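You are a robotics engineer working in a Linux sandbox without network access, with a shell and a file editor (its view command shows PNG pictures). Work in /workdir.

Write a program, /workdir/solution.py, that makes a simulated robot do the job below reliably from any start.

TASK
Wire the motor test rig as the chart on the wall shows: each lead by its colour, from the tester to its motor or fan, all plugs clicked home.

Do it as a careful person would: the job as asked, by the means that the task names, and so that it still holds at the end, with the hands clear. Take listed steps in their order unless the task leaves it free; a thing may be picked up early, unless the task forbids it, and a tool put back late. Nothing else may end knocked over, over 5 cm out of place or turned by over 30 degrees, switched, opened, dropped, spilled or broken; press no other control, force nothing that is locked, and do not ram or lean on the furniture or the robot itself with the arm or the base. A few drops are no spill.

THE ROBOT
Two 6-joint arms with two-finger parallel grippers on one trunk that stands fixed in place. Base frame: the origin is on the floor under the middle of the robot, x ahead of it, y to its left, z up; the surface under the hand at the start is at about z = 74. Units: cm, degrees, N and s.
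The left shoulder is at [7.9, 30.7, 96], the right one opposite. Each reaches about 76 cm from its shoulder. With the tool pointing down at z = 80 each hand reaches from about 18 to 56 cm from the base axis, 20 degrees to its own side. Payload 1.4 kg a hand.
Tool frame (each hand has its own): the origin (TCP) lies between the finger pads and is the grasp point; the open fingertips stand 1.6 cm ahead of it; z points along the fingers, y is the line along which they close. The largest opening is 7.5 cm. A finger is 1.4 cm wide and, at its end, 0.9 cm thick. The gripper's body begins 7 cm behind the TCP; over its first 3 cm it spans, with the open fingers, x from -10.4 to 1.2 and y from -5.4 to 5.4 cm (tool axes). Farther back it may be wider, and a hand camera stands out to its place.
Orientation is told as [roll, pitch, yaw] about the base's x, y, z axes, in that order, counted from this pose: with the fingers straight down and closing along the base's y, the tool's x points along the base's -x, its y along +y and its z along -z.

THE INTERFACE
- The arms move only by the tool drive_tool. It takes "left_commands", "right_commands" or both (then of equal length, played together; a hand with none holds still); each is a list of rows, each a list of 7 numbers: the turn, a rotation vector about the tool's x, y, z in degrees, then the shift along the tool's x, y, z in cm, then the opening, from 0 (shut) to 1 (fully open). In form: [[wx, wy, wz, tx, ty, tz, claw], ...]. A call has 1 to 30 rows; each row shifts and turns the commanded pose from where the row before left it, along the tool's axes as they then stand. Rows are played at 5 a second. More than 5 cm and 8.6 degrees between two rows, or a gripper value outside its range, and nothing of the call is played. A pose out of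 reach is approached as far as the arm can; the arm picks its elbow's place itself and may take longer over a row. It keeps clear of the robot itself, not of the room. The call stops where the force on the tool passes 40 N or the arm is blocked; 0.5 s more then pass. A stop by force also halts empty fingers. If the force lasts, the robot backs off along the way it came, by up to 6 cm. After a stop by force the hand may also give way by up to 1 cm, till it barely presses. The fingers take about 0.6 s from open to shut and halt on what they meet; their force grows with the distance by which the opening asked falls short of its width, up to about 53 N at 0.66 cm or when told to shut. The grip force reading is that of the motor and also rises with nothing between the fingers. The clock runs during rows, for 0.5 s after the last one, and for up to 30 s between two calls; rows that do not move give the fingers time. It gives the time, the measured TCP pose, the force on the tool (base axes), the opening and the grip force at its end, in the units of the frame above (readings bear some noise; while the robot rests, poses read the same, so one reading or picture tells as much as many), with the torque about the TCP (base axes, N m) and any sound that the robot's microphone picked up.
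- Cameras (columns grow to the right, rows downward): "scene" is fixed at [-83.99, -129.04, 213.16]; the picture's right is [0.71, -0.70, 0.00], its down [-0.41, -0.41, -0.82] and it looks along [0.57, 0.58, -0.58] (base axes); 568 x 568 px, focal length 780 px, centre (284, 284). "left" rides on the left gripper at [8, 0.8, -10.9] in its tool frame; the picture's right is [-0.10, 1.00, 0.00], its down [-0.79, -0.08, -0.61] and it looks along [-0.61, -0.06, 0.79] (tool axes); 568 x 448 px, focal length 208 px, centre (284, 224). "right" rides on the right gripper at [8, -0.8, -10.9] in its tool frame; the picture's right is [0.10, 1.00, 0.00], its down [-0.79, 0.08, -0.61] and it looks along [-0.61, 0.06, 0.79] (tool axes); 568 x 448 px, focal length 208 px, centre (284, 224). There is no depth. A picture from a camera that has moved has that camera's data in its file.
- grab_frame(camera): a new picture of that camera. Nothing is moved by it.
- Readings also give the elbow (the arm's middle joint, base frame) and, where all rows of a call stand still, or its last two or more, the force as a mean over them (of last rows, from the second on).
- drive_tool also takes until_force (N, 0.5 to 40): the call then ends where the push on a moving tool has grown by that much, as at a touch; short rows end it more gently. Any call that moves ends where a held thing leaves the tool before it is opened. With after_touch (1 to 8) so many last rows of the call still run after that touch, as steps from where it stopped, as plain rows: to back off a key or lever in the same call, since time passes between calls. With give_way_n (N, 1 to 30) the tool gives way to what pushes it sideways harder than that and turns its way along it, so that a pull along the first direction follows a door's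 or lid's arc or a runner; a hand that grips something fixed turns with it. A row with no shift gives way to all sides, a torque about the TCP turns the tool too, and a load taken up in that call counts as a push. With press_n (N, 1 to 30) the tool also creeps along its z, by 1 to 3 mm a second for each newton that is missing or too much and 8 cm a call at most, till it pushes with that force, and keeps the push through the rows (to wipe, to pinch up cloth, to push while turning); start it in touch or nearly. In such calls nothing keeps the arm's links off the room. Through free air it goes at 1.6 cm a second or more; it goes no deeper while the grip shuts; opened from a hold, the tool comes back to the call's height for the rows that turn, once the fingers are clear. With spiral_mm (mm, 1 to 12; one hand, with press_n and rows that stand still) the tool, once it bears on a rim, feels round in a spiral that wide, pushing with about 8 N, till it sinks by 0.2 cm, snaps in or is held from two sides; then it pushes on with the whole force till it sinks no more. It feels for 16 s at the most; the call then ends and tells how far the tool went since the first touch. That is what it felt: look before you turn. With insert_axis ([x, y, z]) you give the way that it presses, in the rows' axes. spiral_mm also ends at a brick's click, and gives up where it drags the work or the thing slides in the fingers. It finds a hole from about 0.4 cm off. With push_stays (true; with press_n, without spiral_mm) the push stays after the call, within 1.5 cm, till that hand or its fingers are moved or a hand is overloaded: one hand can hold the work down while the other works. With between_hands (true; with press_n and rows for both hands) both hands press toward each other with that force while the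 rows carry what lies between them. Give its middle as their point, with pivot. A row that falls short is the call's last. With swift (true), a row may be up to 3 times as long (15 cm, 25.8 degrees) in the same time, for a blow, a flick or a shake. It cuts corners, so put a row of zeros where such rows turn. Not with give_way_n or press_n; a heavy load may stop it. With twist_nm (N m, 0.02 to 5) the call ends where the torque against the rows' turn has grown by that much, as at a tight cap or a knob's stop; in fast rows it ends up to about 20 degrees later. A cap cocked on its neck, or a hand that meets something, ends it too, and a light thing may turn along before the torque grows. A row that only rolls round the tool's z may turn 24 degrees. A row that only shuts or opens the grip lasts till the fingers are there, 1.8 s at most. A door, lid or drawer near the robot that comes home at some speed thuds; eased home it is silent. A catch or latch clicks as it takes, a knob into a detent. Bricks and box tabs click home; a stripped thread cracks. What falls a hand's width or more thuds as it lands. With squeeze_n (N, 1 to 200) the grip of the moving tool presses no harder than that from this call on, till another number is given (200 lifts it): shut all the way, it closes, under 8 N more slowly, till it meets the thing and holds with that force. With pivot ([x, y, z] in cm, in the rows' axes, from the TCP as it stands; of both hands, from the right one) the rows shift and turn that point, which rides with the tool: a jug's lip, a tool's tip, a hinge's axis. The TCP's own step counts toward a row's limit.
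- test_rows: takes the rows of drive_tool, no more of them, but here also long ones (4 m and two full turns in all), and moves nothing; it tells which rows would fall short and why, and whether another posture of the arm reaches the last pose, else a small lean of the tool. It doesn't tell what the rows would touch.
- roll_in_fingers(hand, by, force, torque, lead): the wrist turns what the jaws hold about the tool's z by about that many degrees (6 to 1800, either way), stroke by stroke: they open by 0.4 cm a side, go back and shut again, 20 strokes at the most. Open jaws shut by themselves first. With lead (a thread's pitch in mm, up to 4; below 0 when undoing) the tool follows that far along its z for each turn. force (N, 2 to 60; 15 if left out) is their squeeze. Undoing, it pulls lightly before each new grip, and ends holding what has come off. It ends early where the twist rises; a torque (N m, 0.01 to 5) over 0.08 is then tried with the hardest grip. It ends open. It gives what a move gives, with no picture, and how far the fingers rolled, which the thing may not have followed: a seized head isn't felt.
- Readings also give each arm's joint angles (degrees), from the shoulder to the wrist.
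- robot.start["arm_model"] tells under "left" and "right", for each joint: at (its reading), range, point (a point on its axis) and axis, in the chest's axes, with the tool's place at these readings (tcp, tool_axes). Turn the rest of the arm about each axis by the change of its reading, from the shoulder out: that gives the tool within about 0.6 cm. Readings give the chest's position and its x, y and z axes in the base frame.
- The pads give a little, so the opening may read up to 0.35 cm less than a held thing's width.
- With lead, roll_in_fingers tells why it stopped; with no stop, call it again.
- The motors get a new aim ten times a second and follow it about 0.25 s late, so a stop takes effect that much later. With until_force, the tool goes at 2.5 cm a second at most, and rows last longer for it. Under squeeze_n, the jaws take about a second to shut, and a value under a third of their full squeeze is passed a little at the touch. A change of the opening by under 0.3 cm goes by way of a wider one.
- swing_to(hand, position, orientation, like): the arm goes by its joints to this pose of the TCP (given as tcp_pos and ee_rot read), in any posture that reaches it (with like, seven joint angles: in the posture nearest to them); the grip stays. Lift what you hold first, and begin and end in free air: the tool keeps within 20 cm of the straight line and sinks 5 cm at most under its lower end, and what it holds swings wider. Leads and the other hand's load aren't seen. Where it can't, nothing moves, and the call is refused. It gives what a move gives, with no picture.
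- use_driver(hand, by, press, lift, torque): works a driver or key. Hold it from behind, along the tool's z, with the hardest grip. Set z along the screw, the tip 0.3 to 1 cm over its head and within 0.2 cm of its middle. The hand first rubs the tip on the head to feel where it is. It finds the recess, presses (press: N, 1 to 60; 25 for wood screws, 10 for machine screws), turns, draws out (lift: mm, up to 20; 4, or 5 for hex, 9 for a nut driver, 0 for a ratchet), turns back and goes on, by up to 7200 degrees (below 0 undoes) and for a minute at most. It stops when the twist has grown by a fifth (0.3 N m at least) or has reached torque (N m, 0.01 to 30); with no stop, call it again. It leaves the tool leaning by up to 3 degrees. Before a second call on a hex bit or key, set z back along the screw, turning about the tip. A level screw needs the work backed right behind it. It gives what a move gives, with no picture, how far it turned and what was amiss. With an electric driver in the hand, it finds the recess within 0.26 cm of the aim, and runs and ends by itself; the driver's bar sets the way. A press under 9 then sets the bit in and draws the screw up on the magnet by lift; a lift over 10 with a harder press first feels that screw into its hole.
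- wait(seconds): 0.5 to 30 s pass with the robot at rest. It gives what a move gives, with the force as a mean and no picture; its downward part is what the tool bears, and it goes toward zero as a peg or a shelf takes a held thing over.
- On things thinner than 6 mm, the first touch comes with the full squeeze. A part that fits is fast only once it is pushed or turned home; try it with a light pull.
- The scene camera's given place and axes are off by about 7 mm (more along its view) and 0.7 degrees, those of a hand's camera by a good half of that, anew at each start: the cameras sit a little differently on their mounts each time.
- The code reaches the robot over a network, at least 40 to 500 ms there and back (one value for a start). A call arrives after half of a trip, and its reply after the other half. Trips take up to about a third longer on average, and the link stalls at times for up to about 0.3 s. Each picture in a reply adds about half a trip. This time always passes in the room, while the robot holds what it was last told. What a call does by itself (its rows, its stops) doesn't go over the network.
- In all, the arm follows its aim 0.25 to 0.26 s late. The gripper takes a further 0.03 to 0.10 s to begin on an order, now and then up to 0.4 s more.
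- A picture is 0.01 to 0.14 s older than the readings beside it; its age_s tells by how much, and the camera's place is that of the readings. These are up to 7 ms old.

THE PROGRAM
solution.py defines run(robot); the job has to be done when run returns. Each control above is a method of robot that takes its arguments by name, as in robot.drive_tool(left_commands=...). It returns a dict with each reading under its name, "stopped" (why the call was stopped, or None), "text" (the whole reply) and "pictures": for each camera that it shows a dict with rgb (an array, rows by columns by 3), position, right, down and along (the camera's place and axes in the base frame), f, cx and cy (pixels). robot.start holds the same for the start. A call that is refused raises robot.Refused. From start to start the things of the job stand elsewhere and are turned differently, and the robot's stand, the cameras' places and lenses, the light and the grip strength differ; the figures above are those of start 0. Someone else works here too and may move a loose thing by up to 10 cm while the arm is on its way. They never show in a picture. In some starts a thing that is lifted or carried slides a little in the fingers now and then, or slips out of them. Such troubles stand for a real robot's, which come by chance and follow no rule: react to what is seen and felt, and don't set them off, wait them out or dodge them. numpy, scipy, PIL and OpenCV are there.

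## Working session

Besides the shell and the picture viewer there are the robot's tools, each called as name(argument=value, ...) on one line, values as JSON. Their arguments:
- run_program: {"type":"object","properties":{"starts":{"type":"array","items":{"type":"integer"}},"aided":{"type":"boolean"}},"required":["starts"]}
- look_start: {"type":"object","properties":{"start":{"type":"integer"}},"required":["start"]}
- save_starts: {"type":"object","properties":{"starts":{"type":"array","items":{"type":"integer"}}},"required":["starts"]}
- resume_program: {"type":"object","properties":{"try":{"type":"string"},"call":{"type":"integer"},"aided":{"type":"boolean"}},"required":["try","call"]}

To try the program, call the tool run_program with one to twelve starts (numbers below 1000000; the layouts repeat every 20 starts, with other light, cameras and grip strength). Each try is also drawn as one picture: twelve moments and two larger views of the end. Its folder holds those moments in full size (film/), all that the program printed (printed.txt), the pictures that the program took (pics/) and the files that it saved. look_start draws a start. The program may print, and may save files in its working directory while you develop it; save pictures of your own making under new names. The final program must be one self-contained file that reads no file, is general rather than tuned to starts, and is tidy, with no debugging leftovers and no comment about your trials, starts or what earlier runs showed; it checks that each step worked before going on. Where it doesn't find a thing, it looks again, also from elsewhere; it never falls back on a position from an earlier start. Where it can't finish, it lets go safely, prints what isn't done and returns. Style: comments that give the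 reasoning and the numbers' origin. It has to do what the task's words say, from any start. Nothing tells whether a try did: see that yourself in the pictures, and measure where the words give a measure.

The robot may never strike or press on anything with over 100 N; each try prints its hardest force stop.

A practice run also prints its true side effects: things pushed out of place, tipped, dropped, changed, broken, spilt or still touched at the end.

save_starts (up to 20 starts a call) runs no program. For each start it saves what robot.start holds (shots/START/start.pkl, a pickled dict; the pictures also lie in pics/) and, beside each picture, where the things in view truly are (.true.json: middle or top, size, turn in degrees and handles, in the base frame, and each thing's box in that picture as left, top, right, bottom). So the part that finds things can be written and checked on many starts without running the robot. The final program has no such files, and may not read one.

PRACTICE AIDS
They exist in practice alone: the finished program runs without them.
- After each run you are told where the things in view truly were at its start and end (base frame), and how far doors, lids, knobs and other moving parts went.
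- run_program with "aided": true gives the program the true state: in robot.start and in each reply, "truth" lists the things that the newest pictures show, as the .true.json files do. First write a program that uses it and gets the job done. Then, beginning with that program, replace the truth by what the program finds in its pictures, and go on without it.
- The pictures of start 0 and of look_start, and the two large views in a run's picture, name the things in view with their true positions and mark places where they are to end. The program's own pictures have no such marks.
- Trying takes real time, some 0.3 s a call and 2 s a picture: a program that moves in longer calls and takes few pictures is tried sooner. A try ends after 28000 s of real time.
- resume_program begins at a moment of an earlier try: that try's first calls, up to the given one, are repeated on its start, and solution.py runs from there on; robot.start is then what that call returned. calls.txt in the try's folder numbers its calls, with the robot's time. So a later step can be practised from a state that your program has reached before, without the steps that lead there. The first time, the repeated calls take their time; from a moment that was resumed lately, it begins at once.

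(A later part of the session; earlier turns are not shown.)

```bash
        return self.drive([[0, 0, 0, 0, 0, 0, self.claw]], **options)

    def picture(self):
        return self.robot.grab_frame(camera=self.side)["pictures"][self.side]

    def calibrate(self):
        """Finds the camera's true mount from the fully open fingers."""
        self.take(self.robot.wait(seconds=0.5))
        picture = self.picture()
        self.given_mount = inv(self.read) @ self.camera_of(picture)
        mount = find_mount(View(picture, self.given_mount), -self.outward)
        self.mount = self.given_mount if mount is None else mount
        return mount is not None

    def look(self, filled=(), held=None, starts=((0, 0, 0, 0),)):
        """A new view, located by the rig's labels where they show."""
        picture = self.picture()
        self.set_read(self.camera_of(picture) @ inv(self.given_mount))
        moved = to_step(inv(self.seen_from) @ self.read)
        self.estimate.forget(self, 0.5 + np.linalg.norm(moved[:3]) + np.linalg.norm(moved[3:]) / 2)
        self.seen_from = self.read
        tool = self.tool
        view = View(picture, tool @ self.mount)
        for side in (1, -1):
            view.cover(apply(tool, (np.array(FINGER_HULL) + (0, self.width / 2, 0)) * (1, side, 1)))
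        view.cover(apply(tool, PALM_HULL))
        if held is not None:
            view.cover(apply(tool @ held, PLUG_CORNERS))
        self.estimate.learn(self, self.angles, view, filled, starts)
        return view
E
cat > src/dev.py <<'E'


# ---- development only ----
import pickle, time
np.set_printoptions(suppress=True, linewidth=200, precision=2)
LOG = []
class Spy:
    def __init__(s, robot): s.r = robot; s.start = robot.start; s.Refused = robot.Refused; s.n = 0; s.truth = robot.start.get('truth'); s.t=0
    def __getattr__(s, name):
        f = getattr(s.r, name)
        def call(**kw):
            s.n += 1
            r = f(**kw)
            if r.get('truth'): s.truth = r['truth']
            s.t = r.get('t', s.t)
            extra = [l for l in r['text'].split('\n') if not l.startswith(('left_', 'right_', 'chest', 't:', 'taken', 'left joints allow', 'right joints allow'))]
            if extra and name != 'test_rows': print('   #%d' % s.n, ' | '.join(extra)[:330])
            LOG.append(dict(n=s.n, name=name, kw=kw, r={k: v for k, v in r.items() if k != 'pictures'}))
            return r
        return call
_look = Arm.look
def look(self, *a, **k):
    before = self.tool; t = time.time()
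    v = _look(self, *a, **k)
    LOG[-1].update(side=self.side, cam=v.cam, tool=self.tool, mount=self.mount, width=self.width, x=self.estimate.x.copy(), located=v.located, args=(a, k))
    d = to_step(inv(before) @ self.tool); R = before[:3, :3]
    print('   #%d look %s %s tool' % (self.robot.n, self.side[0], 'ok' if v.located else 'NOT LOCATED'), show(self.tool @ DOWN), 'corr', R @ d[:3], (R @ d[3:]).round(1))
    return v
Arm.look = look
def show(T): return '%s %s' % (T[:3, 3].round(2), Rotation.from_matrix(T[:3, :3]).as_euler('xyz', degrees=True).round(1))
def dump():
    pickle.dump(LOG, open('log.pkl', 'wb'))
E
cat > exp1.py <<'E'
def tp(robot,est,colour,near):
    c=[(np.linalg.norm(apply(inv(est.rig),t['centre'])-near),t) for t in robot.truth if t['name']==colour+' plug']
    if not c: return ''
    t=min(c,key=lambda a:a[0])[1]
    return 'TRUE %s %s yaw %.0f tilt %s'%(t['centre'],apply(inv(est.rig),t['centre']),t['yaw']+90-est.x[3],t.get('tilt'))
def run(robot):
    robot=Spy(robot)
    try: main(robot)
    finally: dump()
def main(robot):
    est=Estimate(); L,R=Arm(robot,'left',est),Arm(robot,'right',est)
    L.go_read(pose((27,46,100))@DOWN)
    a=R
    a.go_read(pose((32,-14,96),pitch=-10)@DOWN); print(a.calibrate(),to_step(inv(a.given_mount)@a.mount),a.given_mount[:3,3])
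    a.go_read(pose((33,-12,95),pitch=-30)@DOWN)
    a.look(starts=[(dx,0,0,w) for w in (0,-8,8) for dx in (0,-4,4)]); print(est.x)
    a.go(pose((-15,-12,12),pitch=-10)@DOWN); v=a.look()
    P={c:find_plugs(v,c) for c in COLOURS}
    for c in P:
        for p in P[c]: print(c,show(p.T),round(p.score,2),tp(robot,est,c,p.place))
    GR=pose((-1.0,0,1.12),pitch=-40)@DOWN
    filled=[]
    for c,p,s in (('blue',P['blue'][0],('load','Z')),('blue',P['blue'][1],('tester','Z')),('red',P['red'][0],('load','E'))):
        a.grip(3.4)
        flat=lambda p:pose((*p.place[:2],MAT_Z+.6),yaw=heading(p.T))
        a.go(shifted(flat(p)@GR,(0,0,8)),shifted(flat(p)@GR,(0,0,3)))
        for h in (1.5,0):
            v=a.look(filled); p=find_plugs(v,c,p.place)[0]; print('plug',show(p.T),round(p.score,2),tp(robot,est,c,p.place))
            a.nudge(shifted(flat(p)@GR,(0,0,h)),step=1)
        v=a.look(filled); print('force',a.force)
        T,fit=fit_plug(v,p.T,[.3,.3,.3,3,3,3]); print('open',show(T),fit); held=inv(a.tool)@T
        a.grip(0); print('width',a.width,a.reply['right_grasp_force'],a.force)
        v=a.look(filled,held); T,fit=fit_plug(v,a.tool@held,[.3,.3,.3,3,6,3]); print('shut',show(T),fit,tp(robot,est,c,T[:3,3])); held=inv(a.tool)@T; print('held',show(GR@held))
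        a.go(shifted(a.tool,(0,0,5)))
        goal=lambda d:pose((-TIP-d,SOCKETS[s][0],0))@inv(held)
        for d in (3,1,.3,.3):
            v=a.look(filled,held); T,fit=fit_plug(v,a.tool@held,[.3,.3,.3,3,6,3]); held=inv(a.tool)@T
            print('tip',apply(T,(TIP,0,0))-(0,SOCKETS[s][0],0),show(T),round(fit,2),'held',show(GR@held),tp(robot,est,c,T[:3,3]))
            (a.go if d==3 else a.nudge)(goal(d))
        for k in range(7):
            a.go_read(shifted(a.command,est.rig[:3,0]*.3))
            pre=apply(a.tool@held,(TIP,0,0))-(0,SOCKETS[s][0],0)
            v=a.look(filled,held); T,fit=fit_plug(v,a.tool@held,[.3,.3,.3,3,6,3]); held=inv(a.tool)@T
            print('push',pre,apply(T,(TIP,0,0))-(0,SOCKETS[s][0],0),show(T),round(fit,2),'held',show(GR@held),'F',a.force,'lag',a.read[:3,3]-a.command[:3,3],tp(robot,est,c,T[:3,3]))
            if a.force[0]<-25: break
        robot.grab_frame(camera='scene')
        a.command_keep=a.command
        a.nudge(shifted(a.tool,(-.3,0,0)))
        a.grip(2.4); a.go(shifted(a.tool,(-1.5,0,3)),shifted(a.tool,(-6,0,8))); filled.append(s)
        v=a.look(filled); print(tp(robot,est,c,T[:3,3]))
    print(est.x)
E
cat src/a_vision.py src/b_arm.py src/dev.py exp1.py > solution.py; python3 -c "import solution"
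```

```text
(no output)
```

run_program(starts=[1], aided=true)

```text
start 1: the program ran to its end; ended at 98 s after 119 calls; force stops 0; side effects: none; picture: runs/005_start1/film.png
truly, at the start (base frame, cm): red lead middle [28.4, -16.9, 74.3]; red plug middle [35.8, -8.8, 74.6], turned -57.0 degrees; red plug middle [38.7, -13.2, 74.6], turned -57.0 degrees; green lead middle [33.8, 22.2, 74.4]; green plug middle [42.7, 28.9, 74.6], turned -63.0 degrees; green plug middle [44.1, 24.6, 74.6], turned -66.0 degrees; blue lead middle [35.1, -15.3, 74.5]; blue plug middle [45.2, -11.8, 74.6], turned -84.0 degrees; blue plug middle [45.7, -16.9, 74.6], turned -84.0 degrees; yellow lead middle [34.4, 16.2, 74.4]; yellow plug middle [44.9, 19.4, 74.6], turned -84.0 degrees; yellow plug middle [45.3, 14.3, 74.6], turned -87.0 degrees; white lead middle [31.6, -5.4, 74.3]; white plug middle [38.6, 3.0, 74.6], turned -54.0 degrees; white plug middle [41.7, -1.2, 74.6], turned -54.0 degrees
truly, at the end (base frame, cm): red lead middle [34.4, -20.3, 74.4]; red plug middle [36.0, -8.5, 74.6], turned -38.0 degrees; red plug middle [48.1, -19.6, 74.6], turned -81.0 degrees; green lead middle [33.8, 22.2, 74.4]; green plug middle [42.7, 28.9, 74.6], turned -63.0 degrees; green plug middle [44.1, 24.6, 74.6], turned -66.0 degrees; blue lead middle [38.8, -18.1, 74.4]; blue plug middle [45.9, -11.6, 74.6], turned -67.0 degrees; blue plug middle [48.7, -13.2, 74.6], turned -53.0 degrees; yellow lead middle [34.4, 16.2, 74.4]; yellow plug middle [44.9, 19.4, 74.6], turned -84.0 degrees; yellow plug middle [45.3, 14.3, 74.6], turned -87.0 degrees; white lead middle [31.6, -5.4, 74.3]; white plug middle [38.6, 3.0, 74.6], turned -54.0 degrees;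 white plug middle [41.7, -1.2, 74.6], turned -54.0 degrees
.05 -0.46] TRUE [48.1, -19.8, 77.8] [ -3.44 -20.91  -0.3 ] yaw -1 tilt 84
   #104 look r ok tool [ -3.13 -21.19   0.89] [  1.2 -34.1  -2.4] corr [-0.06  0.01 -0.04] [ 0.1 -0.   0.1]
push [-0.89  0.2  -0.43] [-1.18  0.12 -0.19] [ -3.08 -21.16  -0.25] [-1.  -1.7 -0.6] 0.56 held [-0.83  0.01 -0.01] [-2.1 -7.6  1.1] F [-7.7  0.3  2.8] lag [-1.51  0.04 -0.63] TRUE [48.1, -19.8, 77.6] [ -3.44 -20.91  -0.5 ] yaw -1 tilt 84
   #106 look r ok tool [ -3.15 -21.21   0.86] [  1.1 -33.3  -2.1] corr [-0.06  0.03 -0.04] [ 0.  -0.   0.1]
push [-1.14  0.07 -0.21] [-1.27  0.07 -0.16] [ -3.17 -21.22  -0.18] [-2.1 -0.5 -0.7] 0.53 held [-0.9  -0.03  0.09] [-3.1 -7.1  0.9] F [-8.9  1.2  4.2] lag [-1.79  0.02 -0.65] TRUE [48.0, -19.9, 77.6] [ -3.54 -21.02  -0.5 ] yaw -1 tilt 83
   #108 look r ok tool [ -3.16 -21.23   0.71] [  0.9 -32.4  -1.9] corr [-0.06  0.03 -0.05] [0. 0. 0.]
push [-1.25  0.01 -0.28] [-1.47  0.11 -0.06] [ -3.37 -21.21  -0.16] [-0.8 -2.8  0.5] 0.46 held [-1.1   0.    0.23] [ -1.8 -10.3   2. ] F [-10.3  -1.1   4.3] lag [-2.11 -0.01 -0.78] TRUE [48.0, -19.9, 77.4] [ -3.54 -21.02  -0.7 ] yaw -1 tilt 82
   #110 look r ok tool [ -3.17 -21.25   0.55] [  0.6 -31.8  -1.7] corr [-0.05  0.01 -0.01] [-0.  0.  0.]
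push [-1.44  0.08 -0.24] [-1.44  0.08 -0.08] [ -3.33 -21.23  -0.26] [-0.6 -5.6 -0.1] 0.45 held [-1.04  0.01  0.29] [ -1.4 -13.8   1.4] F [-11.6  -0.1   3.7] lag [-2.42 -0.03 -0.97] TRUE [48.0, -19.9, 77.3] [ -3.54 -21.02  -0.8 ] yaw -1 tilt 82
   #112 look r ok tool [ -3.18 -21.28   0.47] [  0.5 -30.9  -1.3] corr [-0.1   0.01 -0.01] [ 0.  -0.   0.1]
push [-1.36  0.04 -0.18] [-1.28  0.09 -0.13] [ -3.16 -21.23  -0.38] [ 1.2 -7.4  0.4] 0.45 held [-0.85  0.04  0.29] [  0.5 -16.5   1.5] F [-14.2  -1.2   6.2] lag [-2.7  -0.06 -1.03] TRUE [47.9, -19.9, 77.2] [ -3.65 -21.02  -0.9 ] yaw 0 tilt 81
   #114 look r ok tool [ -3.21 -21.28   0.44] [  0.3 -30.2  -1.2] corr [-0.08  0.    0.01] [0.  0.  0.1]
push [-1.23  0.08 -0.19] [-1.76  0.14  0.05] [ -3.65 -21.25  -0.19] [ 0.5 -7.2  2.2] 0.39 held [-1.32  0.02  0.43] [ -0.3 -17.    3.4] F [-16.2   0.2   9.2] lag [-3.02 -0.06 -1.06] TRUE [47.9, -19.9, 77.2] [ -3.65 -21.02  -0.9 ] yaw 0 tilt 80
   #119 look r ok tool [ -8.94 -21.58   8.35] [  0.9 -31.3  -1.5] corr [ 0.   -0.18  0.04] [-0.2 -0.  -0.6]
TRUE [48.1, -19.6, 74.6] [ -3.46 -20.73  -3.48] yaw 9 tilt 88
[51.6   1.12 78.08 -0.1   0.    0.    0.    0.    0.    0.    0.    0.    0.    0.    0.    0.   -0.53 -0.34  0.63 -1.05 -0.63 -1.42 -0.05 -0.05 -0.11 -0.15 -0.27  0.26]
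```

```bash
cd /workdir; sed -n 1,50p runs/005_start1/printed.txt | cut -c1-230
```

```text
True [-0.01 -0.19  0.21 -0.09  0.09 -0.16] [  7.9   -0.78 -10.8 ]
   #6 look r ok tool [-18.75 -13.1   16.73] [ -0.1 -30.2   1.3] corr [-1.76 -1.06 -0.19] [-0.1 -0.5  0.9]
[52.07  0.81 78.04 -0.83  0.    0.    0.    0.    0.    0.    0.    0.    0.    0.    0.    0.    0.03  0.16  0.24 -0.75  0.35 -0.18  0.01 -0.    0.01 -0.   -0.02 -0.  ]
   #8 look r ok tool [-14.81 -12.16  12.21] [  0.6 -10.7  -0.8] corr [ 0.14 -0.13  0.18] [ 0.5 -0.4 -0.5]
red [-12.41 -14.37  -3.35] [-3.6 -1.3 33.2] 0.49 TRUE [38.7, -13.2, 74.6] [-13.12 -14.26  -3.5 ] yaw 32 tilt 90
red [-15.32 -10.02  -3.29] [-0.6 -0.5 33.8] 0.38 TRUE [35.8, -8.8, 74.6] [-15.96  -9.82  -3.5 ] yaw 32 tilt 90
green [-6.63 23.6  -3.72] [-0.3 -1.6 25.3] 0.22 TRUE [44.1, 24.6, 74.6] [-7.23 23.47 -3.5 ] yaw 23 tilt 90
green [-8.   28.16 -3.84] [-0.9 -1.5 25.1] 0.14 TRUE [42.7, 28.9, 74.6] [-8.58 27.78 -3.5 ] yaw 26 tilt 90
blue [ -5.32 -18.22  -3.39] [-2.4 -1.5  4.4] 0.51 TRUE [45.7, -16.9, 74.6] [ -6.17 -18.05  -3.5 ] yaw 5 tilt 90
blue [ -6.11 -13.    -3.09] [-0.8 -2.6  6.4] 0.51 TRUE [45.2, -11.8, 74.6] [ -6.6  -12.95  -3.5 ] yaw 5 tilt 90
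yellow [-5.6  13.29 -3.58] [ 3.7 -1.1  4.3] 0.39 TRUE [45.3, 14.3, 74.6] [-6.17 13.15 -3.5 ] yaw 2 tilt 90
yellow [-5.93 18.43 -3.62] [ 3.4 -2.1  6. ] 0.35 TRUE [44.9, 19.4, 74.6] [-6.5  18.26 -3.5 ] yaw 5 tilt 90
white [-9.73 -2.66 -2.87] [-2.3 -1.1 34.8] 0.43 TRUE [41.7, -1.2, 74.6] [-9.97 -2.3  -3.5 ] yaw 35 tilt 90
white [-12.54   1.71  -3.3 ] [ 3.  -1.2 37.6] 0.41 TRUE [38.6, 3.0, 74.6] [-13.01   1.94  -3.5 ] yaw 35 tilt 90
   #11 look r ok tool [ -5.99 -18.41   0.74] [  0.8 -39.8   4.5] corr [ 0.31 -0.05 -0.12] [0.4 0.3 1.1]
plug [ -4.98 -18.18  -3.62] [-1.5 -1.9  4.9] 0.35 TRUE [45.7, -16.9, 74.6] [ -6.1  -18.11  -3.57] yaw 6 tilt 90
   #13 look r ok tool [ -5.91 -18.42  -0.86] [  0.  -39.9   4.8] corr [ 0.06 -0.19 -0.04] [ 0.   0.1 -0.1]
plug [ -4.93 -18.18  -3.6 ] [-0.1 -2.9  4.8] 0.31 TRUE [45.7, -16.9, 74.6] [ -6.08 -18.08  -3.62] yaw 6 tilt 90
   #15 look r ok tool [ -6.05 -18.32  -2.32] [ -0.1 -39.7   5. ] corr [-0.14  0.04 -0.06] [-0.   0.1  0.2]
force [-1.4  0.2  2.1]
open [ -4.97 -18.2   -3.53] [ 0.4 -4.   4.5] 0.569083640856677
width 1.49 59.0 [-0.8 -0.4 -0.9]
   #17 look r ok tool [ -6.06 -18.32  -2.33] [ -0.1 -39.6   5. ] corr [-0.1  -0.   -0.11] [0.  0.  0.1]
shut [ -5.28 -18.22  -3.46] [-1.9 -3.   5.1] 0.543701848053357 TRUE [45.7, -16.9, 74.6] [ -6.07 -18.05  -3.58] yaw 5 tilt 90
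held [-0.21  0.03 -0.01] [-1.9 -3.4  0.1]
   #19 look r ok tool [ -6.26 -18.38   2.33] [ -0.2 -39.5   5.1] corr [-0.11 -0.01 -0.05] [-0.1  0.  -0. ]
tip [-3.9  -3.41  1.31] [ -5.79 -18.35   1.27] [-4.2 -1.2  5.4] 0.58 held [-0.51 -0.01  0.07] [-4.  -1.7  0.4] TRUE [45.6, -17.0, 79.3] [ -6.12 -18.11   1.1 ] yaw 5 tilt 90
   #21 look r ok tool [ -5.42 -14.81   1.19] [  5.1 -38.2  -3.2] corr [-0.03  0.06  0.02] [-0.1 -0.1  0.2]
tip [-3.01  0.03  0.14] [ -4.91 -14.75   0.14] [ 0.2 -0.1  0.6] 0.59 held [-0.46 -0.01  0.08] [-3.8 -1.7  0.6] TRUE [46.3, -13.4, 78.1] [ -5.38 -14.5   -0.12] yaw -0 tilt 89
   #23 look r ok tool [ -3.47 -14.74   1.03] [  5.1 -38.2  -3.9] corr [-0.08  0.14 -0.04] [ 0.1 -0.   0.2]
tip [-0.97  0.08 -0.01] [ -2.87 -14.66  -0.02] [ 2.5 -0.3 -0.7] 0.59 held [-0.37  0.01  0.08] [-1.5 -2.   0.1] TRUE [48.3, -13.4, 77.9] [ -3.37 -14.42  -0.3 ] yaw 0 tilt 89
   #25 look r ok tool [ -2.97 -14.94   0.89] [  2.  -37.2  -1.4] corr [-0.   -0.11 -0.05] [ 0.1  0.1 -0. ]
tip [-0.48 -0.16 -0.22] [ -2.38 -14.9   -0.18] [ 0.4  1.4 -0.4] 0.6 held [-0.36  0.    0.08] [-1.2 -1.4 -0.3] TRUE [48.7, -13.6, 77.8] [ -2.96 -14.66  -0.4 ] yaw -0 tilt 88
   #28 look r ok tool [ -2.95 -14.95   0.87] [  0.6 -37.7  -0.5] corr [-0.09  0.06 -0.08] [-0.1  0.   0.1]
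push [-0.36 -0.25 -0.15] [-0.51 -0.18 -0.22] [ -2.41 -14.93  -0.19] [-0.3  0.8 -0.1] 0.59 held [-0.41  0.01  0.09] [-0.8 -1.4 -0.1] F [-5.8 -1.6  1.2] lag [-0.73 -0.31 -0.28] TRUE [48.8, -13.7, 77.7] [ -2.88 -14.76  -0.5 ] yaw 0 t
   #30 look r ok tool [ -2.96 -14.95   0.78] [  0.3 -37.2  -0.2] corr [-0.11  0.1  -0.  ] [ 0.  -0.   0.2]
push [-0.42 -0.28 -0.33] [-0.47 -0.19 -0.35] [ -2.37 -14.95  -0.3 ] [-1.   1.7  0.2] 0.56 held [-0.36 -0.01  0.07] [-1.3 -1.2  0.1] F [-8.5 -2.3  4. ] lag [-0.98 -0.38 -0.38] TRUE [48.7, -13.7, 77.6] [ -2.97 -14.74  -0.6 ] yaw 0 t
   #32 look r ok tool [ -2.98 -14.94   0.63] [  0.  -36.5   0.1] corr [-0.07  0.04 -0.03] [0.  0.  0.1]
push [-0.44 -0.22 -0.5 ] [-0.89 -0.15 -0.42] [ -2.78 -14.94  -0.33] [-0.   2.7  0.9] 0.6 held [-0.74 -0.    0.17] [-0.1 -0.8  0.8] F [-9.9 -2.2  3.6] lag [-1.28 -0.37 -0.52] TRUE [48.7, -13.6, 77.5] [ -2.97 -14.64  -0.69] yaw 0 ti
   #34 look r ok tool [ -3.01 -14.93   0.44] [ -0.2 -35.6   0.4] corr [-0.07  0.05 -0.04] [-0.   0.1  0.1]
push [-0.86 -0.19 -0.6 ] [-1.04 -0.12 -0.66] [ -2.94 -14.93  -0.5 ] [-0.3  4.7  1.8] 0.55 held [-0.86 -0.    0.18] [-0.3  0.4  1.5] F [-9.7 -1.   2.9] lag [-1.57 -0.38 -0.69] TRUE [48.7, -13.6, 77.3] [ -2.98 -14.64  -0.89] yaw 1 t
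   #36 look r ok tool [ -3.03 -14.94   0.4 ] [ -0.1 -34.8   0.5] corr [-0.06  0.05 -0.03] [-0.   0.   0.1]
push [-1.03 -0.18 -0.7 ] [-1.   -0.15 -0.72] [ -2.9  -14.95  -0.57] [-1.3  4.7  1.3] 0.54 held [-0.78 -0.01  0.17] [-1.3 -0.5  0.9] F [-9.5  0.4  7. ] lag [-1.87 -0.45 -0.77] TRUE [48.6, -13.6, 77.2] [ -3.06 -14.61  -0.98] yaw 1 t
   #38 look r ok tool [ -3.06 -14.95   0.23] [ -0.1 -34.    0.6] corr [-0.05  0.01 -0.05] [0.1 0.  0.2]
push [-0.99 -0.17 -0.87] [-1.12 -0.14 -0.91] [ -3.01 -14.96  -0.71] [-0.3  6.1  1.7] 0.56 held [-0.86 -0.01  0.19] [-0.4  0.1  1.2] F [-9.7  0.6  6.7] lag [-2.2  -0.46 -0.92] TRUE [48.6, -13.7, 77.1] [ -3.06 -14.73  -1.08] yaw 1 t
   #40 look r ok tool [ -3.08 -14.96   0.18] [ -0.2 -33.4   0.7] corr [-0.07  0.05 -0.  ] [0.1 0.  0.1]
push [-1.09 -0.2  -0.98] [-1.18 -0.13 -0.98] [ -3.07 -14.96  -0.76] [-0.4  6.9  2.2] 0.55 held [-0.88 -0.    0.19] [-0.4  0.2  1.6] F [-17.7  -2.1  10.8] lag [-2.51 -0.5  -1.  ] TRUE [48.5, -13.7, 77.0] [ -3.16 -14.73  -1.19] yaw 
   #45 look r ok tool [ -8.88 -14.79   8.11] [  0.5 -34.3   0.7] corr [ 0.07 -0.16 -0.09] [-0.3 -0.2 -0.5]
TRUE [48.1, -13.1, 74.6] [ -3.53 -14.06  -3.59] yaw 19 tilt 90
   #48 look r ok tool [ -6.93 -13.33   0.74] [  0.3 -40.1   6. ] corr [ 0.02 -0.06 -0.07] [-0.  -0.   0.2]
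```

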